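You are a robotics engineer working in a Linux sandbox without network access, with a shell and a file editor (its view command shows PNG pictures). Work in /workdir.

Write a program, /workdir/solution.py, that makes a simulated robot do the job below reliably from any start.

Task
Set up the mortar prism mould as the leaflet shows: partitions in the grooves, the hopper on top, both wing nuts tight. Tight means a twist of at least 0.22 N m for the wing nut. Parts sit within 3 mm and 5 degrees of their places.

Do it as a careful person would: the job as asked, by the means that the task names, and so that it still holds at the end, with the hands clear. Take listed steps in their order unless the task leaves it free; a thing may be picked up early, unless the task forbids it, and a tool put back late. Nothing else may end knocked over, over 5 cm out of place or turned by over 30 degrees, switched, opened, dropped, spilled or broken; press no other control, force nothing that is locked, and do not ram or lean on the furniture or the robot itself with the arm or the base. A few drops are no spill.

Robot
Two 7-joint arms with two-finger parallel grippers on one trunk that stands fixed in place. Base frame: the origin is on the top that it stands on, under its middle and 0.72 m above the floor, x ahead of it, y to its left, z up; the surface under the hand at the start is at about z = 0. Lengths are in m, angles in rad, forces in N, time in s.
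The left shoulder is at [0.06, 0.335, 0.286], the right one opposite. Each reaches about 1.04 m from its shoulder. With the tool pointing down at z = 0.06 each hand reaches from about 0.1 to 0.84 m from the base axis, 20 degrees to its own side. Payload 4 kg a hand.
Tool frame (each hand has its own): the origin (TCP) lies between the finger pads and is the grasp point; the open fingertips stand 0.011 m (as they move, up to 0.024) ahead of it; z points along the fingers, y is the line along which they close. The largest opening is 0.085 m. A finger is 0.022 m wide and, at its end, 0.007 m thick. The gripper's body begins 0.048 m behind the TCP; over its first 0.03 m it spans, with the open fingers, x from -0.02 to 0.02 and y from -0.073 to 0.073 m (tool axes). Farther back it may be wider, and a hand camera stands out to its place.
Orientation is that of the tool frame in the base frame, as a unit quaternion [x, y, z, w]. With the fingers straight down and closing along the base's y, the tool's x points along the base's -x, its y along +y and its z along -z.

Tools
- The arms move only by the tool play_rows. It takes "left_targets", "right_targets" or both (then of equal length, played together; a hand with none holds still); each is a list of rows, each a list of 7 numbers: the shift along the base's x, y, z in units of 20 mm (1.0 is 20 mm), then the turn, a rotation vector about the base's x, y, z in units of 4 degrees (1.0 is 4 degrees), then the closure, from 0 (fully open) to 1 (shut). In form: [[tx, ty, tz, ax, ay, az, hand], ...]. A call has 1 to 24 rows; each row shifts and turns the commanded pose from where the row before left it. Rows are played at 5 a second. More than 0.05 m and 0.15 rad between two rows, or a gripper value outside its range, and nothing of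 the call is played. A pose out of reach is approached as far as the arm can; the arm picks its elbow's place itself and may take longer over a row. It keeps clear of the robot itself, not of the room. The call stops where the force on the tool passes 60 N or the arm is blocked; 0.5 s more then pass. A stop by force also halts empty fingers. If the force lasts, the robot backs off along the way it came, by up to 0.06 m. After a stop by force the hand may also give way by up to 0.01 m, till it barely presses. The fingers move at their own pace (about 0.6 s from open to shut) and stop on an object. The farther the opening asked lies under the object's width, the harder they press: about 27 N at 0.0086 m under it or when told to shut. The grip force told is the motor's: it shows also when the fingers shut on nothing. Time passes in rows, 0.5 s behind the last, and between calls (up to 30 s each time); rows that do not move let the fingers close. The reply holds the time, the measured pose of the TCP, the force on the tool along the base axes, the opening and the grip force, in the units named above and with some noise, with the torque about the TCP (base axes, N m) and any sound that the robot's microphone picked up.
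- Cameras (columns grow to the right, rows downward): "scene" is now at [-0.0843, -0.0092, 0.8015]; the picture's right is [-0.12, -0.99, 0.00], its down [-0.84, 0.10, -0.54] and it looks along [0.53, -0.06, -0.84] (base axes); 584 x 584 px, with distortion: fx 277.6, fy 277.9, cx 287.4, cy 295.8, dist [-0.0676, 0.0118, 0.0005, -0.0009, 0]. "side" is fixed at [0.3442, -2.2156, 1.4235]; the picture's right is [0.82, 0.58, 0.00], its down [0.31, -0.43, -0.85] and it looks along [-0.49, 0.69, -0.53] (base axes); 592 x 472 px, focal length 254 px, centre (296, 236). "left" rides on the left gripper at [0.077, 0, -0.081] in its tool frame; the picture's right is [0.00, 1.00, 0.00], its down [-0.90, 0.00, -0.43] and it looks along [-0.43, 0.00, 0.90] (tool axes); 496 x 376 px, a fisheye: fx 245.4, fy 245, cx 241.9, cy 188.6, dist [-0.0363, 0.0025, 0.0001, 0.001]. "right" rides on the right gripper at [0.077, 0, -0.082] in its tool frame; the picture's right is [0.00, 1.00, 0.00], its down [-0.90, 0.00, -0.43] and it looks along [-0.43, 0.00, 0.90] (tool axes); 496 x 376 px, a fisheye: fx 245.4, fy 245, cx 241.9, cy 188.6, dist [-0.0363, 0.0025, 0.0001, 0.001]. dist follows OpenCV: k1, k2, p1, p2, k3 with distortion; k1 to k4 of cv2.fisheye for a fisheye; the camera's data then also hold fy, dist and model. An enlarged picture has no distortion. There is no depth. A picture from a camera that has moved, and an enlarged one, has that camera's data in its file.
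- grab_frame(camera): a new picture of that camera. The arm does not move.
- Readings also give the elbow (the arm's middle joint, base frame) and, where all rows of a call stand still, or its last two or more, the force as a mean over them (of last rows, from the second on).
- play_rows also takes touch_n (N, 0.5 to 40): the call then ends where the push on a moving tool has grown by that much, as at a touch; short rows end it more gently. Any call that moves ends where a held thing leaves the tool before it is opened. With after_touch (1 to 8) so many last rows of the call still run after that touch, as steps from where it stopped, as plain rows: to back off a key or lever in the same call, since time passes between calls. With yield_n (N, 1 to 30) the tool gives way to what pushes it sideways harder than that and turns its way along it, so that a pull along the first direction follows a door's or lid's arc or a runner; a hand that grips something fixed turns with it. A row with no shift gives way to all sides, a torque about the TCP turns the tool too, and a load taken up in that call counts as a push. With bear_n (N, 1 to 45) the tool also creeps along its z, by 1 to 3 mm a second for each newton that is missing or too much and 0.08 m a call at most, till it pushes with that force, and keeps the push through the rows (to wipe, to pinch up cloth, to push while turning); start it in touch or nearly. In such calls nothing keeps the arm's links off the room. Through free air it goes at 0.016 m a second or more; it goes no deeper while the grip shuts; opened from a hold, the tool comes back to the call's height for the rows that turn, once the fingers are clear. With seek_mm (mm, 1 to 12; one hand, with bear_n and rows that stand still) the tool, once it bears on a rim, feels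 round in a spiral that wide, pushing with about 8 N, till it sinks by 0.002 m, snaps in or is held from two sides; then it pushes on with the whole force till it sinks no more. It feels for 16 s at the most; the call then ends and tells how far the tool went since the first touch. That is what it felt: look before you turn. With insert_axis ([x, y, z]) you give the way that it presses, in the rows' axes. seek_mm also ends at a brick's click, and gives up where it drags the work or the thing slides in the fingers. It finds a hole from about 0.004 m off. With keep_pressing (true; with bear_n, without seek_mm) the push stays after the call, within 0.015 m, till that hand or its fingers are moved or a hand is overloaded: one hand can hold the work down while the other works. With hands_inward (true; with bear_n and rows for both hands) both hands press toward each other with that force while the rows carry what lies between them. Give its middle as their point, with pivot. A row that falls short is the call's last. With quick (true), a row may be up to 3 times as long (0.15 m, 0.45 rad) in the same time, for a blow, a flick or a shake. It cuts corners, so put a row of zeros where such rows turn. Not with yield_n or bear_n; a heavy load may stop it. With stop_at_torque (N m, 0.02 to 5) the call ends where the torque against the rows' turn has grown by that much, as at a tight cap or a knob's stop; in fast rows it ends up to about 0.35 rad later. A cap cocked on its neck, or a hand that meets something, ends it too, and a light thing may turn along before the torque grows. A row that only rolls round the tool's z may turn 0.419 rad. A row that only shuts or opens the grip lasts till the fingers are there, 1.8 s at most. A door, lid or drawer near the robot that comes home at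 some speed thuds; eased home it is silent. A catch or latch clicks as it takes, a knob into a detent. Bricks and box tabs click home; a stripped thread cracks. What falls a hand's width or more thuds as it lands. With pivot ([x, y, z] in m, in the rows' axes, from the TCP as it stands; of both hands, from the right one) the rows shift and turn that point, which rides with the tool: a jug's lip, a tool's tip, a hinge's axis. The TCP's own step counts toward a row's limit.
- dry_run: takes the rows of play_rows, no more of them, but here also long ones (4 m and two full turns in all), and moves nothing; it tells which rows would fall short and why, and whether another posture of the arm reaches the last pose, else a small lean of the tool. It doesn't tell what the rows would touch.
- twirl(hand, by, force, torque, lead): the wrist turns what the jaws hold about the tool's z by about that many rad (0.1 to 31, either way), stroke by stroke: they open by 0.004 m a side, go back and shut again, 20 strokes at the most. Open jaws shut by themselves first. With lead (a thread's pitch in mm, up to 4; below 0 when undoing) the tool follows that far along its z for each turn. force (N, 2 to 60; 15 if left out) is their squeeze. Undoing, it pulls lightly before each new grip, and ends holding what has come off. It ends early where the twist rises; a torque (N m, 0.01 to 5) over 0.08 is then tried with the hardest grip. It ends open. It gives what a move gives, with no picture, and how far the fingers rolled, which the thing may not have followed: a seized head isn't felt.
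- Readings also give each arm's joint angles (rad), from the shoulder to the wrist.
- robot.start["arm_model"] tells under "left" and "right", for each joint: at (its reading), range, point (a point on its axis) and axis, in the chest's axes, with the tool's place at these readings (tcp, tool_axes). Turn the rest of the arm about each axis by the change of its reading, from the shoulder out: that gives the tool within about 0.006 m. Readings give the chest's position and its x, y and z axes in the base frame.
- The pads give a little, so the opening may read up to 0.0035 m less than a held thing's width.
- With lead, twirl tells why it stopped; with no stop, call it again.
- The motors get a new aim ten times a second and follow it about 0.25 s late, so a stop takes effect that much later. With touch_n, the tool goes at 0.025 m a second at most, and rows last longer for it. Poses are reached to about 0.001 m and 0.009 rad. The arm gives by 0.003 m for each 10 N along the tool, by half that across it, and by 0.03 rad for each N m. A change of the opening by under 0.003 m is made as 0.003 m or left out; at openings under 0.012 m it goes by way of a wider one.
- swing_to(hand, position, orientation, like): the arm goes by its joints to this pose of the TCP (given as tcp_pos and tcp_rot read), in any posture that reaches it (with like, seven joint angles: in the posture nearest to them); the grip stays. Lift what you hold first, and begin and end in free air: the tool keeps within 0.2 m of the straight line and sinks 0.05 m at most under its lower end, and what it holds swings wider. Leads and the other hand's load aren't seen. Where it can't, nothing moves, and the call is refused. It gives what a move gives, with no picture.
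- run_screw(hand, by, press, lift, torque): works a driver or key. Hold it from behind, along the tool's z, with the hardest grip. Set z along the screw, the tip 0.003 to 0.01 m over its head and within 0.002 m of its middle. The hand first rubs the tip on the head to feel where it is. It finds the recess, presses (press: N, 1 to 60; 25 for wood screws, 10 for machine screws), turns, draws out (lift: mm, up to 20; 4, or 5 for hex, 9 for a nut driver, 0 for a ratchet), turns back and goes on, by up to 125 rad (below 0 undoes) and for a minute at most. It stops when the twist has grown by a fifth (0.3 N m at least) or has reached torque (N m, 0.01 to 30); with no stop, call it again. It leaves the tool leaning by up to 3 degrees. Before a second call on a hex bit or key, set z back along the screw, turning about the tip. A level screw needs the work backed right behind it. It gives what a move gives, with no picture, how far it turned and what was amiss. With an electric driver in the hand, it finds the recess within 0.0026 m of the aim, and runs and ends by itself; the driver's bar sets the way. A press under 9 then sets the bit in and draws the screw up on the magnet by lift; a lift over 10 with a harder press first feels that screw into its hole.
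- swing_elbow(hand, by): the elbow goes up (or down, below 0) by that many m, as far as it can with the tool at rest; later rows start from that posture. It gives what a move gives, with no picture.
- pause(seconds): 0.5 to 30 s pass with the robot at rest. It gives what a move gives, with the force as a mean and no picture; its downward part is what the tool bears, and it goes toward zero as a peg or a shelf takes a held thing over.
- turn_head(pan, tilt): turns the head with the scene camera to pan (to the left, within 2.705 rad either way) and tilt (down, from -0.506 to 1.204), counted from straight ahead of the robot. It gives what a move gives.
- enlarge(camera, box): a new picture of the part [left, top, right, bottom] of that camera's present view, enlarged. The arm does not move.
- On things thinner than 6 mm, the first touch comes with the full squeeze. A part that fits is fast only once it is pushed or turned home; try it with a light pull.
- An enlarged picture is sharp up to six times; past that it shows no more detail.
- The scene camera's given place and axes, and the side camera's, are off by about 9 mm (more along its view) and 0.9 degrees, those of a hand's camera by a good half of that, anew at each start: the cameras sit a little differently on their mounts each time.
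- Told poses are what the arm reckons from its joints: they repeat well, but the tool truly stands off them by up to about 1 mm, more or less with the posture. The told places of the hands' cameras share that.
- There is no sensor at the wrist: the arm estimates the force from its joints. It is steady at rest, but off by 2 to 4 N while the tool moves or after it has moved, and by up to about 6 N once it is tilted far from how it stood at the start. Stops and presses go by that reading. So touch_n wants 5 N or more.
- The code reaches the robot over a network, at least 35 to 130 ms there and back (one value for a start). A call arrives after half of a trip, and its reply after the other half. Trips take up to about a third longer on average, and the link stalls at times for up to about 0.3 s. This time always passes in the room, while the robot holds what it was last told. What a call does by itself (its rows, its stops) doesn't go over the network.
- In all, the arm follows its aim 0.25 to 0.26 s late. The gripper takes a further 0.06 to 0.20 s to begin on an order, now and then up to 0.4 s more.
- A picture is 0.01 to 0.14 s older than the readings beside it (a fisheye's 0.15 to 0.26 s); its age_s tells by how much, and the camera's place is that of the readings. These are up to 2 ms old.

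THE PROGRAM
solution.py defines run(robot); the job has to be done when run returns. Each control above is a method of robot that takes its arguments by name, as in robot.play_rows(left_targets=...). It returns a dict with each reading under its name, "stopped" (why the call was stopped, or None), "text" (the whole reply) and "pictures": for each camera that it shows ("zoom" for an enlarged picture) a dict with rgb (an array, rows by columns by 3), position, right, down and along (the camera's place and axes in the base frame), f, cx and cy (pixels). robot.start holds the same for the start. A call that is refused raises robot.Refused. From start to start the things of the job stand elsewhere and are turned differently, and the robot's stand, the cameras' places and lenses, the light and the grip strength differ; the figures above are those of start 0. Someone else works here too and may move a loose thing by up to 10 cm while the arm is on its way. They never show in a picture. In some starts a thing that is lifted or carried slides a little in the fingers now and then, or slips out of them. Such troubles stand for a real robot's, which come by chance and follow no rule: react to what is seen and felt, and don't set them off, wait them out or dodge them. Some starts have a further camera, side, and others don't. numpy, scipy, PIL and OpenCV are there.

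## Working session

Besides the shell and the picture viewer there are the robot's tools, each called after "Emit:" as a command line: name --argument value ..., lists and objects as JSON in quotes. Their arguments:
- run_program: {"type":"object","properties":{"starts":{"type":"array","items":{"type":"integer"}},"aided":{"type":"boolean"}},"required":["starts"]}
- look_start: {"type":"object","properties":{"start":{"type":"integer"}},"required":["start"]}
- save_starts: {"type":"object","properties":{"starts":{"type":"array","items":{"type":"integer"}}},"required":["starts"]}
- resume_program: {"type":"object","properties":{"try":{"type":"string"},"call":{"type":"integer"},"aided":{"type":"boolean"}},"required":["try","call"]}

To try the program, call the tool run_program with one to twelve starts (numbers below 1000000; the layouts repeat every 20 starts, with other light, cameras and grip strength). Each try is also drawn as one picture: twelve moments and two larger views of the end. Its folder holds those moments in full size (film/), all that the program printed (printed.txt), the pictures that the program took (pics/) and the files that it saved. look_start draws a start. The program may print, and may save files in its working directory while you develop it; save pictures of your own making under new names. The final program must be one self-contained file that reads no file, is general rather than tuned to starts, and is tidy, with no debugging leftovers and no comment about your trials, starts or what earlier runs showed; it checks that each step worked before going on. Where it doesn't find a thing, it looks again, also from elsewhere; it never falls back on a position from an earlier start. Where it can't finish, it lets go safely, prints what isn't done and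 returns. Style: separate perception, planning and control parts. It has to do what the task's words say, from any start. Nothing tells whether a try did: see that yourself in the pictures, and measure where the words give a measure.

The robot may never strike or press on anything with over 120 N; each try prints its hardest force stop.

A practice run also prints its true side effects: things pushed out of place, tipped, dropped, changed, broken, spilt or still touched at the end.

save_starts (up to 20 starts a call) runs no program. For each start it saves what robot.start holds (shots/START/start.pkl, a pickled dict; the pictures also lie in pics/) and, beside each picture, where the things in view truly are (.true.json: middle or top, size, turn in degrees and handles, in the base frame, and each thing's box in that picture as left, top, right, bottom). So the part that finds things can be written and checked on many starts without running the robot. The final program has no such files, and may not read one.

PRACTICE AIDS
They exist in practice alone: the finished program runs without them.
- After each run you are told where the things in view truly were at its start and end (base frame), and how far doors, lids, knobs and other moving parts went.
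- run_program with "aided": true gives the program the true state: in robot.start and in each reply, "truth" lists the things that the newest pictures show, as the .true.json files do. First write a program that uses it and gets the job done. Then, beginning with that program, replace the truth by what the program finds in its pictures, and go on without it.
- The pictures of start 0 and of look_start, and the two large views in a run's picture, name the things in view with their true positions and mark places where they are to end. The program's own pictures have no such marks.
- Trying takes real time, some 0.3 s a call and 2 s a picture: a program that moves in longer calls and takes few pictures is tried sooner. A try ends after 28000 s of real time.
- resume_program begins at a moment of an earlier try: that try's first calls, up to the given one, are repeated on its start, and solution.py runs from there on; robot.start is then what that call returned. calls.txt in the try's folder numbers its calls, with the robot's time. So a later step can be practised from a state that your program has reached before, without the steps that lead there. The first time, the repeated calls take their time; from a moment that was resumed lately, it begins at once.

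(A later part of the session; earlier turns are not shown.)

```bash
cd /workdir/dev; cat src/a_geom.py src/c_gripper.py src/q_route.py; cat p12.py lg.sh
```

```text
import contextlib
import copy
import functools
import heapq
import itertools

import cv2
import numpy as np
from scipy import ndimage
from scipy.optimize import least_squares
from scipy.spatial.transform import Rotation

# ======================================================================
# Geometry: poses are 4 x 4 matrices, lengths in m, angles in rad
# ======================================================================

MM = 0.001
DEG = np.pi / 180
X, Y, Z = np.eye(3)


def unit(v):
    v = np.asarray(v, float)
    return v / np.maximum(np.linalg.norm(v, axis=-1, keepdims=True), 1e-12)


def wrap(angle, period=2 * np.pi):
    return (angle + period / 2) % period - period / 2


def pose(position=(0, 0, 0), rotation=None):
    T = np.eye(4)
    T[:3, 3] = position
    if rotation is not None:
        T[:3, :3] = rotation
    return T


def shift(x=0.0, y=0.0, z=0.0):
    return pose((x, y, z))


def turn(axis, angle):
    return pose(rotation=Rotation.from_rotvec(unit(axis) * angle).as_matrix())


def flat_pose(x, y, z, yaw):
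    return shift(x, y, z) @ turn(Z, yaw)


def small_motion(six):
    """The pose for a shift and a rotation vector."""
    return pose(six[:3], Rotation.from_rotvec(six[3:6]).as_matrix())


def inverse(T):
    return pose(-T[:3, :3].T @ T[:3, 3], T[:3, :3].T)


def apply(T, points):
    return np.asarray(points, float) @ T[:3, :3].T + T[:3, 3]


def moved(T, by):
    """T shifted along the base axes."""
    return pose(by) @ T


def rotation_between(A, B):
    """The rotation vector, in base axes, that turns pose A into pose B."""
    return Rotation.from_matrix(B[:3, :3] @ A[:3, :3].T).as_rotvec()


def distance(A, B):
    return float(np.linalg.norm(A[:3, 3] - B[:3, 3]))


def angle_between(A, B):
    return float(np.linalg.norm(rotation_between(A, B)))


def blend(A, B, share):
    R = Rotation.from_rotvec(share * rotation_between(A, B)).as_matrix() @ A[:3, :3]
    return pose(A[:3, 3] + share * (B[:3, 3] - A[:3, 3]), R)


def yaw_of(T):
    return float(np.arctan2(T[1, 0], T[0, 0]))


def tilt_of(T):
    """The angle between the pose's z and the vertical."""
    return float(np.arccos(np.clip(T[2, 2], -1, 1)))


# The tool pointing down, with its camera on the side of the base's +x.
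DOWN = turn(X, np.pi)


# ======================================================================
# The gripper, in its tool frame
# ======================================================================

FULL_OPENING = 0.085
PAD_LENGTH, PAD_HALF_WIDTH, PAD_THICKNESS = 0.0375, 0.011, 0.0075


def finger_joints(opening):
    """(y, z) of the joints of one finger's linkage: inner, pad, outer, elbow and drive."""
    inner, drive = np.array([0.0132, -0.0775]), np.array([0.0306, -0.0835])
    lean = np.arcsin((opening / 2 + PAD_THICKNESS - inner[0]) / 0.0575)
    pad = inner + 0.0575 * np.array([np.sin(lean), np.cos(lean)])
    swing = 0.570 - lean
    elbow = drive + 0.0318 * np.array([np.cos(swing), np.sin(swing)])
    return inner, pad, pad + (0.018, -0.0065), elbow, drive


def tip_ahead(opening):
    """How far the fingertips stand ahead of the TCP."""
    return finger_joints(opening)[1][1] + 0.0445


def gripper_solids(opening):
    """The fingers and the palm, as they hide things from the hand's camera."""
    inner, pad, outer, elbow, drive = finger_joints(opening)
    tip, near = tip_ahead(opening), opening / 2

    def link(a, b, half_width):
        length = np.linalg.norm(b - a) / 2 + 0.007
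        slope = turn(X, np.arctan2(b[1] - a[1], b[0] - a[0]))
        return box(-half_width, half_width, -length, length, -0.007, 0.007).at(shift(0, *(a + b) / 2) @ slope)

    finger = union([box(-PAD_HALF_WIDTH, PAD_HALF_WIDTH, near, near + PAD_THICKNESS, tip - PAD_LENGTH, tip),
                    box(-0.011, 0.011, near, near + 0.014, pad[1], tip - 0.015),
                    link(inner, pad, 0.0195), link(pad, outer, 0.0135),
                    link(outer, elbow, 0.0135), link(elbow, drive, 0.0135)])
    return finger + finger.at(turn(Z, np.pi)) + box(-0.0375, 0.0375, -0.043, 0.043, -0.14, -0.066)


class Spheres:
    """A moving body as a cloud of spheres, for clearance checks."""

    def __init__(self, centres=(), radii=()):
        self.centres = np.array(centres, float).reshape(-1, 3)
        self.radii = np.zeros(len(self.centres)) + radii

    def __add__(self, other):
        return Spheres(np.vstack([self.centres, other.centres]), np.concatenate([self.radii, other.radii]))

    def at(self, T):
        return Spheres(apply(T, self.centres), self.radii)


def lattice(xs, ys, zs):
    return np.array(list(itertools.product(xs, ys, zs)))


@functools.lru_cache(maxsize=256)
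def gripper_spheres(opening):
    """The whole hand: fingers, palm and camera."""
    inner, pad, outer, elbow, drive = finger_joints(opening)
    tip, near, r = tip_ahead(opening), opening / 2, PAD_THICKNESS / 2

    def link(a, b, half_width, n):
        xs = np.linspace(0.007 - half_width, half_width - 0.007, 2 + (half_width > 0.015))
        return Spheres([(x, y, z) for y, z in np.linspace(a, b, n) for x in xs], 0.0072)

    finger = (Spheres(lattice(np.linspace(-0.0075, 0.0075, 4), [near + r], tip - np.linspace(r, 0.034, 6)), r)
              + Spheres(lattice([-0.011, 0, 0.011], [near, near + PAD_THICKNESS], [tip]), 0.0)
              + link((near + 0.007, tip - 0.022), pad, 0.012, 3) + link(inner, pad, 0.0195, 5)
              + link(outer, elbow, 0.0135, 5) + link(elbow, drive, 0.0135, 3))
    palm = (Spheres(lattice([-0.02, 0.02], [-0.025, 0, 0.025], [-0.083]), 0.02)
            + Spheres(lattice([0], [0], [-0.105, -0.13]), 0.043))
    camera = (Spheres(lattice([0.055, 0.08], [-0.015, 0.015], [-0.095]), 0.02)
              + Spheres(lattice([0.058], [-0.026, 0, 0.026], [-0.153]), 0.026)
              + Spheres(lattice([-0.04], [0], [-0.115]), 0.022))
    return finger + finger.at(turn(Z, np.pi)) + palm + camera


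def covering_spheres(solids, step=0.02):
    """Spheres that roughly cover the solids."""
    cover = Spheres()
    for T, half in zip(solids.poses, solids.halves):
        counts = np.ceil(2 * half / step).astype(int)
        ticks = [(np.arange(n) + 0.5) * 2 * h / n - h for h, n in zip(half, counts)]
        cover += Spheres(apply(T, lattice(*ticks)), np.linalg.norm(half / counts))
    return cover


JOINT_MARGIN = 0.12
LINK_CLEARANCE = 0.015
TRAVEL_CLEARANCE = 0.012
TRUNK = box(-0.16, 0.05, -0.05, 0.05, 0, 0.9)


def least_gap(solids, centres, radii):
    """For each row of sphere centres, the least distance of its spheres to the solids."""
    middle = (centres.min(axis=1) + centres.max(axis=1)) / 2
    extent = (np.linalg.norm(centres - middle[:, None], axis=2) + radii).max(axis=1)
    near = solids.gaps(middle) < extent + 0.05
    least = np.full(len(centres), 0.05)
    for i in np.flatnonzero(near.any(axis=1)):
        rows = near[i]
        gaps = solids.only([i]).gaps(centres[rows].reshape(-1, 3)).reshape(rows.sum(), -1) - radii
        least[rows] = np.minimum(least[rows], gaps.min(axis=1))
    return least


def carried(body, poses):
    """The body's sphere centres at each of the poses."""
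    poses = np.asarray(poses)
    return body.centres @ poses[:, :3, :3].transpose(0, 2, 1) + poses[:, None, :3, 3]


def body_gap(solids, body, poses):
    return least_gap(solids, carried(body, poses), body.radii)


def sphere_gap(centres, radii, others, other_radii):
    between = np.linalg.norm(centres[:, :, None] - others[..., None, :, :], axis=3)
    return (between - radii[:, None] - other_radii).min(axis=(1, 2))


def link_spheres(kinematics, q):
    """Sphere centres along upper arm, forearm and wrist for rows of joint angles, and their radii."""
    tools, points, _ = kinematics.forward(q)
    shoulder, elbow, wrist, flange = points[:, 1], points[:, 3], points[:, 5], points[:, 6]
    chain = [shoulder + s * (elbow - shoulder) for s in np.linspace(0.3, 1, 7)]
    chain += [elbow + s * (wrist - elbow) for s in np.linspace(0.2, 1, 7)]
    chain += [wrist + s * (flange - wrist) for s in np.linspace(0.3, 0.95, 4)]
    radii = [0.052] * 5 + [0.06, 0.072, 0.058] + [0.05] * 5 + [0.058] + [0.048] * 4
    return np.stack(chain, axis=1), np.array(radii), tools


def straight(A, B, extra_turn=0.0, step=0.04, turn_step=0.13):
    """Tool poses from A to B; the roll about the tool's z is changed by extra_turn."""
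    axis = np.cross(A[:3, 2], B[:3, 2])
    lean = unit(axis) * np.arctan2(np.linalg.norm(axis), A[:3, 2] @ B[:3, 2])
    rest = (Rotation.from_rotvec(lean).as_matrix() @ A[:3, :3]).T @ B[:3, :3]
    roll = np.arctan2(rest[1, 0], rest[0, 0]) + extra_turn
    if distance(A, B) < 1e-4 and np.linalg.norm(lean) < 1e-3:
        turn_step *= 2.5
    n = int(np.ceil(max(distance(A, B) / step, np.hypot(roll, np.linalg.norm(lean)) / turn_step, 1e-3)))
    shares = np.arange(1, n + 1)[:, None] / n
    poses = np.tile(np.eye(4), (n, 1, 1))
    poses[:, :3, 3] = A[:3, 3] + shares * (B[:3, 3] - A[:3, 3])
    poses[:, :3, :3] = (Rotation.from_rotvec(shares * lean).as_matrix() @ A[:3, :3]
                        @ Rotation.from_rotvec(shares * roll * Z).as_matrix())
    return list(poses)


def through(poses, step=0.04):
    return [T for A, B in zip(poses, poses[1:]) for T in straight(A, B, step=step)]


class Route:
    """Tool poses to follow, with swings by the joints (each to a pose and a posture) between two stretches."""

    def __init__(self, before, swings=(), after=()):
        self.before, self.swings, self.after = list(before), list(swings), list(after)

    def __len__(self):
        return len(self.before) + len(self.after) + 20 * len(self.swings)


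def raised(T, height, x=None, y=None):
    return pose([T[0, 3] if x is None else x, T[1, 3] if y is None else y, max(T[2, 3], height)], T[:3, :3])


class Router:
    """Finds postures and routes for one arm among fixed solids and the other arm."""

    def __init__(self, kinematics, solids, other_arm, body):
        self.kinematics, self.other_arm, self.body = kinematics, other_arm, body
        x, y, z = kinematics.shoulder
        self.inward = -np.sign(y)
        self.column = cylinder(x, y, 0.05, 0, z + 0.06)
        self.solids = solids + TRUNK + cylinder(x, -y, 0.052, 0, z + 0.06)

    def link_gap(self, q):
        """How far the arm's links are from everything, and the hand from the robot itself."""
        centres, radii, tools = link_spheres(self.kinematics, q)
        hand = carried(Spheres(self.body.centres[::4], self.body.radii[::4]), tools), self.body.radii[::4]
        other = self.other_arm.centres, self.other_arm.radii
        return np.min([least_gap(self.solids, centres, radii),
                       least_gap(self.column, centres[:, 10:], radii[10:]) + 0.01,
                       sphere_gap(centres, radii, *other), sphere_gap(*hand, *other) + 0.008,
                       sphere_gap(*hand, centres[:, :7], radii[:7])], axis=0)

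    def hand_gap(self, poses):
        return body_gap(self.solids + self.column, self.body, poses)

    def trace(self, q, poses):
        """The joint angles along tool poses, for each row of q, and whether the arm can follow."""
        trail, able = [], np.ones(len(q), bool)
        floor = np.minimum(JOINT_MARGIN, self.kinematics.margin(q) - 0.01)
        for T in poses:
            before = q
            q, error = self.kinematics.settle(q, T, 2)
            able &= (error < 0.002) & (self.kinematics.margin(q) > floor) & (np.abs(q - before).max(axis=1) < 0.45)
            trail.append(q)
            if not able.any():
                break
        return np.stack(trail, axis=1), able

    def awkwardness(self, q):
        """Least for an elbow that is high and inward, with shoulder and wrist bent the usual way."""
        elbow = self.kinematics.forward(q)[1][:, 3]
        return -3 * elbow[:, 2] - self.inward * elbow[:, 1] + 0.8 * (q[:, 1] < 0) + 0.8 * (q[:, 5] < 0)

    def postures(self, T, then=()):
        """Clear postures at T from which the tool can go on through `then`, the best first."""
        q = self.kinematics.postures(T, np.linspace(-1.5, 1.5, 21))
        q = q[self.kinematics.margin(q) > JOINT_MARGIN + 0.04]
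        if not len(q):
            return q
        trail, able = self.trace(q, [T] + through([T, *then]))
        q, trail = q[able], trail[able]
        if not len(q):
            return q
        ends = trail[:, [0, trail.shape[1] // 2, -1]]
        gap = self.link_gap(ends.reshape(-1, 7)).reshape(len(q), -1).min(axis=1)
        order = np.argsort(self.awkwardness(q) - 20 * gap - 2 * np.minimum(self.kinematics.margin(trail).min(axis=1), 0.6))
        return q[order[gap[order] > LINK_CLEARANCE + 0.003]]

    def follows(self, q, poses, then=()):
        """The joint angles at the last pose, if the links stay clear all the way and through `then`."""
        trail, able = self.trace(q[None], poses + through([poses[-1], *then]))
        if not able[0]:
            return None
        gaps = self.link_gap(np.vstack([q, trail[0]]))
        return trail[0, len(poses) - 1] if gaps.min() > min(LINK_CLEARANCE, gaps[0] - MM) else None

    def can_swing(self, first, last, clear):
        """Whether a swing between two postures keeps near the straight line, level and clear."""
        swing = np.linspace(first, last, 30)
        tools = self.kinematics.forward(swing)[0]
        stray = tools[:, :3, 3] - np.linspace(tools[0, :3, 3], tools[-1, :3, 3], 30)
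        if (np.linalg.norm(stray, axis=1).max() > 0.17 or tools[:, 2, 3].min() < tools[[0, -1], 2, 3].min() - 0.04
                or tools[:, 2, 2].max() > tools[[0, -1], 2, 2].max() + 0.3):
            return False
        gaps = self.link_gap(swing)
        return gaps.min() > min(LINK_CLEARANCE, gaps[0] - MM) and clear(tools)

    def easier_posture(self, q, T):
        """A much less awkward posture for the same tool pose, to which the arm can swing; or None."""
        limit = self.awkwardness(q[None])[0] - 0.35
        return next((other for other in self.postures(T)[:8] if self.awkwardness(other[None])[0] < limit
                     and self.can_swing(q, other, lambda tools: self.hand_gap(tools).min() > 2 * TRAVEL_CLEARANCE)), None)

    def swing_chain(self, first, lasts, hubs, clear):
        """A short chain of swings from `first` to one of `lasts`, by way of the hubs; None if none is found."""
        nodes = np.vstack([first, lasts, *hubs])
        apart = np.linalg.norm((nodes[:, None] - nodes) * (1, 1, 1, 1, 0.7, 0.7, 0.3), axis=2)
        left = apart[:, 1:len(lasts) + 1].min(axis=1)
        queue, done = [(0.0, 0.0, [0])], set()
        for _ in range(1500):
            while queue and queue[0][2][-1] in done:
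                heapq.heappop(queue)
            if not queue:
                break
            _, cost, chain = heapq.heappop(queue)
            if len(chain) > 1 and not self.can_swing(*nodes[chain[-2:]], clear):
                continue
            if 0 < chain[-1] <= len(lasts):
                return nodes[chain[1:]]
            done.add(chain[-1])
            for node, step in enumerate(0.5 + apart[chain[-1]] ** 2):
                heapq.heappush(queue, (cost + step + 2 * left[node], cost + step, chain + [node]))
        return None

    def route(self, q, start, goal, then=(), swings=0):
        """A clear route from the present pose to the goal, with no swing, one or several; or None."""
        ends = self.hand_gap([start, goal])
        if ends[1] < 0:
            return None
        limits = np.minimum(ends - MM, TRAVEL_CLEARANCE)

        def clear(poses):
            away = np.linalg.norm(np.array(poses)[:, None, :3, 3] - [start[:3, 3], goal[:3, 3]], axis=2)
            return (self.hand_gap(poses) > np.minimum((limits + 0.05 * away).min(axis=1), TRAVEL_CLEARANCE)).all()

        def distinct(poses):
            return poses[:1] + [B for A, B in zip(poses, poses[1:]) if distance(A, B) > MM]

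        def legs(A, B):
            lift, drop = raised(start, A[2, 3]), raised(goal, B[2, 3])
            return through(distinct([start, lift, A]), 0.03), through(distinct([B, drop, goal]), 0.03)

        mid_y = self.kinematics.shoulder[1] + 0.2 * self.inward
        stations = [(start, goal)] + [(raised(start, h), raised(goal, h)) for h in (0.15, 0.2, 0.3)]
        stations += [(raised(start, h, x, y), raised(goal, h, x, y))
                     for h in (0.2, 0.3) for x, y in ((0.36, None), (0.38, mid_y), (0.45, mid_y))]
        for A, B in stations if not swings else ():
            out, back = legs(A, B)
            roll = rotation_between(A, B) @ A[:3, 2]
            for extra in (0.0, -2 * np.pi * np.sign(roll)):
                poses = out + straight(A, B, extra) + back
                if clear(poses) and self.follows(q, poses, then) is not None:
                    return Route(poses)

        arrivals = self.postures(goal, then) if swings else ()
        for A, B in (stations[2:] if swings == 1 else stations[:4]) if len(arrivals) else ():
            out, back = legs(A, B)
            first = self.follows(q, out) if out else q
            if first is None or not clear(out + [B] + back):
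                continue
            trail, able = self.trace(arrivals[:12], [goal] + back[::-1] + [B])
            lasts = [last for last in trail[able, -1] if self.follows(last, [B] + back, then) is not None]
            if not lasts or min(A[2, 3], B[2, 3]) < 0.12:
                continue
            turned = [turn(Z, yaw) @ A for yaw in np.arange(6) * np.pi / 3]
            hubs = [A, B] + [raised(T, 0.28, 0.42, y) for T in turned for y in (mid_y, mid_y + 0.2 * self.inward)]
            chain = self.swing_chain(first, lasts, [self.postures(T)[::3] for T in hubs if swings > 1], clear)
            if chain is not None:
                return Route(out, zip([*self.kinematics.forward(chain)[0][:-1], B], chain), back)
        return None

    def way_out(self, q, start):
        """A short move that takes the hand clear of what it stands close to, or None."""
        gap = self.hand_gap([start])[0]
        moves = [straight(start, moved(start, turn(Z, bearing)[:3, :3] @ (0.04, 0, 0.02)), step=0.01)
                 for bearing in np.arange(12) * np.pi / 6]
        moves = [poses for poses in moves if self.hand_gap(poses).min() > gap and self.follows(q, poses) is not None]
        return max(moves, key=lambda poses: self.hand_gap(poses).sum(), default=None) if gap < TRAVEL_CLEARANCE else None

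    def best_route(self, q, start, goals, then):
        """A route to one of the goals: an early one, by a short way, if possible without a swing."""
        for swings in (0, 1, 2):
            best = None
            for rank, goal in enumerate(goals):
                if best and best[0] < 2 * rank + len(straight(start, goal)):
                    continue
                route = self.route(q, start, goal, then, swings)
                if route and (not best or 2 * rank + len(route) < best[0]):
                    best = 2 * rank + len(route), route
            if best:
                return best[1]
        return None
LIMIT=950
_jrun=Job.run
def drops(self,L):
    f=self.fitter; sc=self.scene; rng=np.random.default_rng(L)
    f.first_look(); f.survey()
    def drop(thing):
        plan=Planner(sc.when_due(thing.kind) if thing.kind is PARTITION and not sc.steps[0][1].thing else sc,self.arms).next_move([thing],self.arms)
        if not plan: return
        plan=f.line_up(plan,lambda t,arms: Planner(sc.when_due(thing.kind) if thing.kind is PARTITION and not sc.steps[0][1].thing else sc,arms).next_move([t],self.arms))
        if not plan: return
        arm=plan.arm; f.take(plan)
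        goal=plan.place.tool@inverse(plan.grip.tool); B=arm.tool_for(lifted(goal,(plan.slot.depth if plan.slot else 0)+HOVER_HIGH))
        s=rng.uniform(.15,1); M=blend(arm.pose,B,s)
        f.go(arm,[lifted(M,h) for h in (0,.02,.04,.07)])
        say('DROP',thing.kind.name,round(s,2),six(arm.part)); arm.held=None; arm.set_opening(arm.opening+.012); arm.move(lifted(arm.pose,.03)); arm.rest(3)
    def of(kind): return [t for t in sc.things if t.kind is kind]
    todo=[END_PLATE,END_PLATE,PARTITION,SLEEVE,NUT,NUT] if L%2 else [PARTITION,PARTITION,PARTITION,SLEEVE,NUT,HOPPER]
    if L%2==0:
        for _ in range(2): self.move(of(END_PLATE),self.onward)
    for kind in todo:
        try: drop(max(of(kind),key=lambda t:t.place[1] if kind is PARTITION else rng.random()))
        except (Setback,ValueError) as e:
            say('SETBACK',repr(e))
            for arm in self.arms:
                if arm.held: arm.held=None; arm.set_opening(arm.opening+.012); arm.move(lifted(arm.pose,.03))
    f.survey(); f.survey()
def jrun(self):
    L=layout(self.fitter.link.robot)
    if L in (12,8,2,13): _jrun(self)
    else: drops(self,L)
Job.run=jrun
#!/bin/bash
# lg.sh RUN PATTERN [N]
for d in /workdir/runs/$1*; do echo "== $d"; grep -v '^  File\|^    [a-z~^ ]\|Traceback\|^$' $d/log.txt | grep -v ' cal \| survey ' | grep -E "${2:-.}" | tail -${3:-1000} | cut -c1-${4:-170}; done
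```

```bash
cd /workdir/dev; cat src/g_find.py src/p_kin.py; sed -n 1,60p src/b_solids.py
```

```text
# ======================================================================
# Perception: finding the parts and the room
# ======================================================================


class Thing:
    """A part as it was seen. `frame` is the level frame of its rest, `ground` the height that it lies on."""

    def __init__(self, kind, rest, frame, score=0.0, ground=0.0):
        self.kind, self.rest, self.frame, self.score, self.ground = kind, rest, frame, score, ground

    @property
    def pose(self):
        return self.frame @ self.rest.lay

    @property
    def place(self):
        return self.frame[:3, 3]

    @property
    def solids(self):
        return self.rest.shape.solids.at(self.frame)

    @property
    def points(self):
        return apply(self.frame, self.rest.shape.points)

    def fitted(self, views, reach, others=None, mount=None):
        """The thing with its pose fitted to the views; its score is the share of edges seen."""
        rest, size = self.rest, np.abs(self.rest.shape.points).max()
        prior = flat_pose(*self.place[:2], self.ground + rest.height, yaw_of(self.frame))
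        sigma = [2 * reach, 2 * reach, *rest.play, 2 * reach / size if rest.period else 1e-4]
        fit = fit_shape(views, rest.shape, self.frame, sigma, reach, others, mount, prior)
        return Thing(self.kind, rest, fit.pose, fit.support * min(fit.count / 30, 1), self.ground)


def match_blob(view, kind, blob, ground=0.0):
    """The poses of a part whose silhouettes suit a mask, the best first; the score is the overlap."""
    rows, columns = np.nonzero(blob)
    centre = np.array([columns.mean(), rows.mean()])
    zoom = 30 / (np.hypot(columns - centre[0], rows - centre[1]).max() + 1)
    size, middle = (96, 96), np.array([48.0, 48.0])
    smooth = cv2.GaussianBlur(blob.astype(np.float32), (0, 0), 0.4 / min(zoom, 1))
    seen = cv2.warpAffine(smooth, np.c_[zoom * np.eye(2), middle - zoom * centre], size) > 0.5

    def trial(rest, corners, spot, yaw):
        pieces = (view.project(apply(flat_pose(*spot, yaw), corners)) - centre) * zoom + middle
        moments = cv2.moments(silhouette(pieces, size))
        off = middle - np.array([moments["m10"], moments["m01"]]) / max(moments["m00"], 1)
        drawn = silhouette(pieces + off, size) > 0
        return (drawn & seen).sum() / max((drawn | seen).sum(), 1), yaw, off

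    matches = []
    for rest in kind.rests:
        corners = rest.shape.solids.corners()
        height = ground + rest.height
        spot = view.locate(centre, height + corners[..., 2].mean())
        spot[2] = height
        coarse = [trial(rest, corners, spot, yaw) for yaw in np.arange(0, rest.period + 1e-6, 15 * DEG)[:24]]
        coarse.sort(key=lambda t: -t[0])
        rivals = [t for t in coarse if abs(wrap(t[1] - coarse[0][1], rest.period or 1)) > 0.6]
        for _, rough, off in coarse[:1] + rivals[:1]:
            near = view.locate(view.project(spot) + off / zoom, height)
            steps = np.linspace(-8, 8, 7) * DEG if rest.period else [0]
            overlap, yaw, off = max((trial(rest, corners, near, rough + s) for s in steps), key=lambda t: t[0])
            near = view.locate(view.project(near) + off / zoom, height)
            matches.append(Thing(kind, rest, flat_pose(*near, yaw), overlap, ground))
    return sorted(matches, key=lambda thing: -thing.score)


def ground_at(base, points):
    """The height of what lies under the points: the base plate or the bench."""
    return BASE_TOP * (np.abs(apply(inverse(base.frame), points)[..., :2]) < BASE_HALF).all(axis=-1)


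def find_by_colour(view, kind, ground=0.0, base=None):
    """For each patch of the part's colour and about its size, the poses that suit it."""
    rest = kind.rests[0]
    mask = (getattr(view.colours, kind.colour) & view.clear).astype(np.uint8)
    pixel = view.eye[2] / view.f[0]
    mask = cv2.morphologyEx(mask, cv2.MORPH_CLOSE, disc(int(np.clip(2 * MM / pixel, 1, 8))))
    if kind is not HOPPER:
        mask = ndimage.binary_fill_holes(mask).astype(np.uint8)
    count, labels, stats, centres = cv2.connectedComponentsWithStats(mask)
    found = []
    for i in np.flatnonzero(stats[1:, cv2.CC_STAT_AREA] >= 12) + 1:
        spot = view.locate(centres[i], rest.height)
        pixels = view.project(apply(pose(spot), rest.shape.solids.corners()))
        expected = cv2.contourArea(cv2.convexHull(np.clip(pixels, -4000, 4000).reshape(-1, 2).astype(np.float32)))
        if 0.2 < stats[i, cv2.CC_STAT_AREA] / max(expected, 1) < 1.8 and within_reach(spot):
            found.append(match_blob(view, kind, labels == i, ground_at(base, spot) if base else ground))
    return found


def within_reach(point):
    return point[0] > 0.03 and np.hypot(point[0] - 0.06, abs(point[1]) - 0.335) < 0.75


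class BenchMap:
    """The bench from above: where any view shows its bare top, and where something pale stands."""

    STEP = 0.003

    def __init__(self, views):
        xs, ys = np.arange(-0.05, 1.0, self.STEP), np.arange(-0.9, 0.9, self.STEP)
        self.cells = np.stack(np.broadcast_arrays(xs[:, None], ys[None], 0.0), axis=2)
        bench, pale, seen = np.zeros((3, len(xs), len(ys)))
        for view in views:
            layers = np.dstack([view.colours.bench, view.colours.pale, view.clear]) & view.clear[..., None]
            pixels = view.project(self.cells)
            steep = np.linalg.norm(self.cells - view.eye, axis=2) < 2.5 * view.eye[2]
            votes = (sample(layers.astype(np.float32), pixels) > 0.6) & steep[..., None]
            bench, pale, seen = bench + votes[..., 0], pale + votes[..., 1], seen + votes[..., 2]
        self.seen = seen > 0
        self.bare = self.patches((bench > 0) & (bench >= pale), 2, 0.01)
        self.plain = bench > 0.7 * seen
        self.pale, self.paleness = (pale > 0) & ~self.bare, pale / np.maximum(seen, 1)

    def patches(self, mask, radius, area):
        """The mask without its thin parts and its patches under that area."""
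        mask = cv2.morphologyEx(mask.astype(np.uint8), cv2.MORPH_OPEN, disc(radius))
        count, labels, stats, _ = cv2.connectedComponentsWithStats(mask)
        return (stats[:, cv2.CC_STAT_AREA] * self.STEP ** 2 > area)[labels] & (mask > 0)

    def boundary(self, region, beyond, bearings):
        """The straight line along which `region` best gives way to `beyond`, facing one of the bearings.

        Returns a level frame on that line, with x across it, and the ends of the stretch along its y.
        """
        rim = region & ~ndimage.binary_erosion(region, border_value=1)
        rim = self.cells[rim & (cv2.dilate(beyond.astype(np.uint8), disc(3)) > 0)][:, :2]
        bulk = self.cells[::4, ::4][region[::4, ::4]][:, :2]
        ticks, best = np.arange(-1.5, 1.5, self.STEP), (0, 0, 0)
        for bearing in bearings:
            normal = np.array([np.cos(bearing), np.sin(bearing)])
            on_line = ndimage.gaussian_filter1d(np.histogram(rim @ normal, ticks)[0].astype(float), 1.5)
            past = len(bulk) - np.roll(np.cumsum(np.histogram(bulk @ normal, ticks)[0]), -4)
            score = on_line - 0.05 * past
            best = max(best, (score.max(), bearing, ticks[score.argmax()] + self.STEP))
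        frame = turn(Z, best[1]) @ shift(best[2])
        along = rim[np.abs(rim @ frame[:2, 0] - best[2]) < 0.012] @ frame[:2, 1]
        return (frame, along.min(), along.max()) if best[0] > 4 else (frame, 0.0, 0.0)

    def pale_share(self, frame, near, far, start, end):
        """How pale the views show a rectangle of that frame."""
        x, y, _ = np.moveaxis(apply(inverse(frame), self.cells), 2, 0)
        strip = self.seen & (x > near) & (x < far) & (y > start) & (y < end)
        return self.paleness[strip].mean() if strip.sum() > 500 else 0.0

    def walls(self):
        """Walls stand where the bare top ends along a straight line, with something pale beyond."""
        walls = Solids()
        for side, paleness in ((-90, 0.8), (0, 0.6), (90, 0.8)):
            frame, start, end = self.boundary(self.bare, self.seen & ~self.bare, np.arange(side - 15, side + 15, 0.25) * DEG)
            if end - start > 0.2 and self.pale_share(frame, 0.03, 0.15, start, end) > paleness:
                walls += box(0, 1, -2, 2, -0.1, 2).at(frame)
        return walls

    def leaflets(self, walls):
        """Leaflets are large pale patches within the walls. They lean back from their feet."""
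        inside = np.ones(self.pale.shape, bool)
        for frame, half in zip(walls.poses, walls.halves):
            inside &= apply(inverse(frame), self.cells)[..., 0] < -half[0] - 0.02
        labels, count = ndimage.label(self.patches(self.pale & inside, 1, 0.012))
        leaflets = Solids()
        for sheet in (labels == i + 1 for i in range(count)):
            frame, start, end = self.boundary(sheet, self.bare, np.arange(150, 210, 0.5) * DEG)
            if frame[0, 3] > 0.2 and end - start > 0.08 and self.pale_share(frame, -0.22, -0.005, start, end) > 0.6:
                sides = start - 0.005, end + 0.005
                leaflets += (box(-0.03, 0, *sides, 0, 0.3).at(frame @ turn(Y, -LEAFLET_LEAN))
                             + box(-0.2, -0.1, *sides, 0, 0.28).at(frame))
        return leaflets

    def room(self):
        walls = self.walls()
        return walls + self.leaflets(walls)

    def elbow_room(self, known):
        """For a coarse grid of places, how far the bare top reaches round each, but for the known solids."""
        away = known.gaps(self.cells.reshape(-1, 3)).min(axis=0, initial=1).reshape(self.plain.shape)
        free = self.patches(self.plain | (away < 0.012) | self.bare & (away < 0.04), 1, 0.01)
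        room = ndimage.distance_transform_edt(free, self.STEP)
        return self.cells[::7, ::7].reshape(-1, 3), room[::7, ::7].ravel()


# ======================================================================
# Planning: the arms' kinematics, clearances and routes
# ======================================================================


class Kinematics:
    """One 7-joint arm, from the robot's own account of its joints."""

    def __init__(self, model, chest):
        self.at = np.array(model["at"])
        self.limits = np.array(model["range"])
        self.points = apply(chest, model["point"])
        self.axes = unit(np.array(model["axis"]) @ chest[:3, :3].T)
        tool = Rotation.from_matrix(np.array(model["tool_axes"]).T).as_matrix()
        self.tool = chest @ pose(model["tcp"], tool)
        upright, points, axes = (a[0] for a in self.forward(np.zeros((1, 7))))
        self.signs = np.sign(axes[:, 1] + axes[:, 2])
        self.shoulder = np.array([points[0, 0], points[0, 1], points[1, 2]])
        self.upper = points[3, 2] - points[1, 2]
        self.fore = points[5, 2] - points[3, 2]
        self.hand = upright[2, 3] - points[5, 2]
        self.upright = upright[:3, :3]

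    def forward(self, q):
        """Tool poses, joint points and joint axes for rows of joint angles."""
        n = len(q)
        R, t = np.tile(np.eye(3), (n, 1, 1)), np.zeros((n, 3))
        points, axes = np.empty((n, 7, 3)), np.empty((n, 7, 3))
        for j in range(7):
            points[:, j] = R @ self.points[j] + t
            axes[:, j] = R @ self.axes[j]
            K = np.cross(np.eye(3), self.axes[j])
            angle = (q[:, j] - self.at[j])[:, None, None]
            R = R @ (np.eye(3) + np.sin(angle) * K + (1 - np.cos(angle)) * (K @ K))
            t = points[:, j] - R @ self.points[j]
        T = np.tile(np.eye(4), (n, 1, 1))
        T[:, :3, :3] = R @ self.tool[:3, :3]
        T[:, :3, 3] = R @ self.tool[:3, 3] + t
        return T, points, axes

    def settle(self, q, T, steps=4):
        """The least change of the joints q that brings the tool to T, and the error left."""
        q = np.array(q, float)
        for step in range(steps + 1):
            now, points, axes = self.forward(q)
            spin = Rotation.from_matrix(T[..., :3, :3] @ now[:, :3, :3].transpose(0, 2, 1))
            error = np.hstack([T[..., :3, 3] - now[:, :3, 3], spin.as_rotvec()])
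            if step == steps:
                return q, np.linalg.norm(error, axis=1)
            J = np.concatenate([np.cross(axes, now[:, None, :3, 3] - points), axes], axis=2)
            gram = J.transpose(0, 2, 1) @ J + 1e-4 * np.eye(6)
            q += (J @ np.linalg.solve(gram, error[..., None]))[..., 0]

    def margin(self, q):
        """How far the joints are from their nearest limit."""
        return np.minimum(q - self.limits[:, 0], self.limits[:, 1] - q).min(axis=-1)

    def postures(self, T, swivels):
        """Joint angles that reach T with the elbow swung that far from its highest place."""
        to_wrist = T[:3, 3] - self.hand * T[:3, 2] - self.shoulder
        reach = np.linalg.norm(to_wrist)
        bend = (reach ** 2 - self.upper ** 2 - self.fore ** 2) / (2 * self.upper * self.fore)
        if abs(bend) > 0.985:
            return np.empty((0, 7))
        way = to_wrist / reach
        up = unit(Z - way[2] * way)
        along = (reach ** 2 + self.upper ** 2 - self.fore ** 2) / (2 * reach)
        out = np.cos(swivels)[:, None] * up + np.sin(swivels)[:, None] * np.cross(way, up)
        elbow = along * way + np.sqrt(self.upper ** 2 - along ** 2) * out
        upper, fore = unit(elbow), unit(to_wrist - elbow)
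        hinge = unit(np.cross(upper, fore))
        first = np.stack([np.cross(hinge, upper), hinge, upper], axis=2)
        second = np.stack([np.cross(hinge, fore), hinge, fore], axis=2)
        last = second.transpose(0, 2, 1) @ T[:3, :3] @ self.upright.T

        def angles(R, side):
            return np.stack([np.arctan2(side * R[:, 1, 2], side * R[:, 0, 2]),
                             side * np.arccos(np.clip(R[:, 2, 2], -1, 1)),
                             np.arctan2(side * R[:, 2, 1], -side * R[:, 2, 0])], axis=1)

        elbows = np.full((len(swivels), 1), np.arccos(bend))
        q = np.vstack([np.hstack([angles(first, side), elbows, angles(last, 1)]) for side in (1, -1)]) * self.signs
        q = q[self.margin(q) > 0]
        if not len(q):
            return q
        q, error = self.settle(q, T, 3)
        return q[(error < 0.001) & (self.margin(q) > 0)]


class Solids:
    """A set of boxes and upright cylinders, each with its own pose."""

    def __init__(self, poses=(), halves=(), rounds=()):
        self.poses = np.array(poses, float).reshape(-1, 4, 4)
        self.halves = np.array(halves, float).reshape(-1, 3)
        self.rounds = np.array(rounds, bool)

    def __add__(self, other):
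        return Solids(np.concatenate([self.poses, other.poses]),
                      np.concatenate([self.halves, other.halves]),
                      np.concatenate([self.rounds, other.rounds]))

    def __len__(self):
        return len(self.poses)

    def at(self, T):
        return Solids(T @ self.poses, self.halves, self.rounds)

    def grown(self, by):
        return Solids(self.poses, self.halves + by, self.rounds)

    def only(self, keep):
        return Solids(self.poses[keep], self.halves[keep], self.rounds[keep])

    def corners(self):
        """Sixteen points round each solid, whose hull is the solid."""
        a = np.arange(8) * np.pi / 4 + np.pi / 8
        ring = np.array([(x, y, z) for z in (-1, 1) for x, y in 1.04 * np.stack([np.cos(a), np.sin(a)], axis=1)])
        local = np.where(self.rounds[:, None, None], ring, np.sign(ring)) * self.halves[:, None]
        return local @ self.poses[:, :3, :3].transpose(0, 2, 1) + self.poses[:, None, :3, 3]

    def _local(self, points):
        return (points[None] - self.poses[:, None, :3, 3]) @ self.poses[:, :3, :3]

    def gaps(self, points):
        """Signed distances, one row for each solid and one column for each point."""
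        local = np.abs(self._local(points))
        over = local - self.halves[:, None]
        if self.rounds.any():
            radial = np.hypot(local[self.rounds, :, 0], local[self.rounds, :, 1])
            over[self.rounds, :, 0] = radial - self.halves[self.rounds, :1]
            over[self.rounds, :, 1] = -1.0
        a, b, c = over[..., 0], over[..., 1], over[..., 2]
        outside = np.sqrt(np.maximum(a, 0) ** 2 + np.maximum(b, 0) ** 2 + np.maximum(c, 0) ** 2)
        return outside + np.minimum(np.maximum(np.maximum(a, b), c), 0)

    def hide(self, points, eye):
        """Which points lie behind a solid, seen from the eye."""
        if not len(self):
            return np.zeros(len(points), bool)
        start = self._local(eye[None])
        way = self._local(points) - start
        way = np.where(np.abs(way) < 1e-9, 1e-9, way)
        a, b = (-self.halves[:, None] - start) / way, (self.halves[:, None] - start) / way
        enter, leave = np.minimum(a, b).max(axis=2), np.maximum(a, b).min(axis=2)
        if self.rounds.any():
            s, w = start[self.rounds, :, :2], way[self.rounds, :, :2]
```

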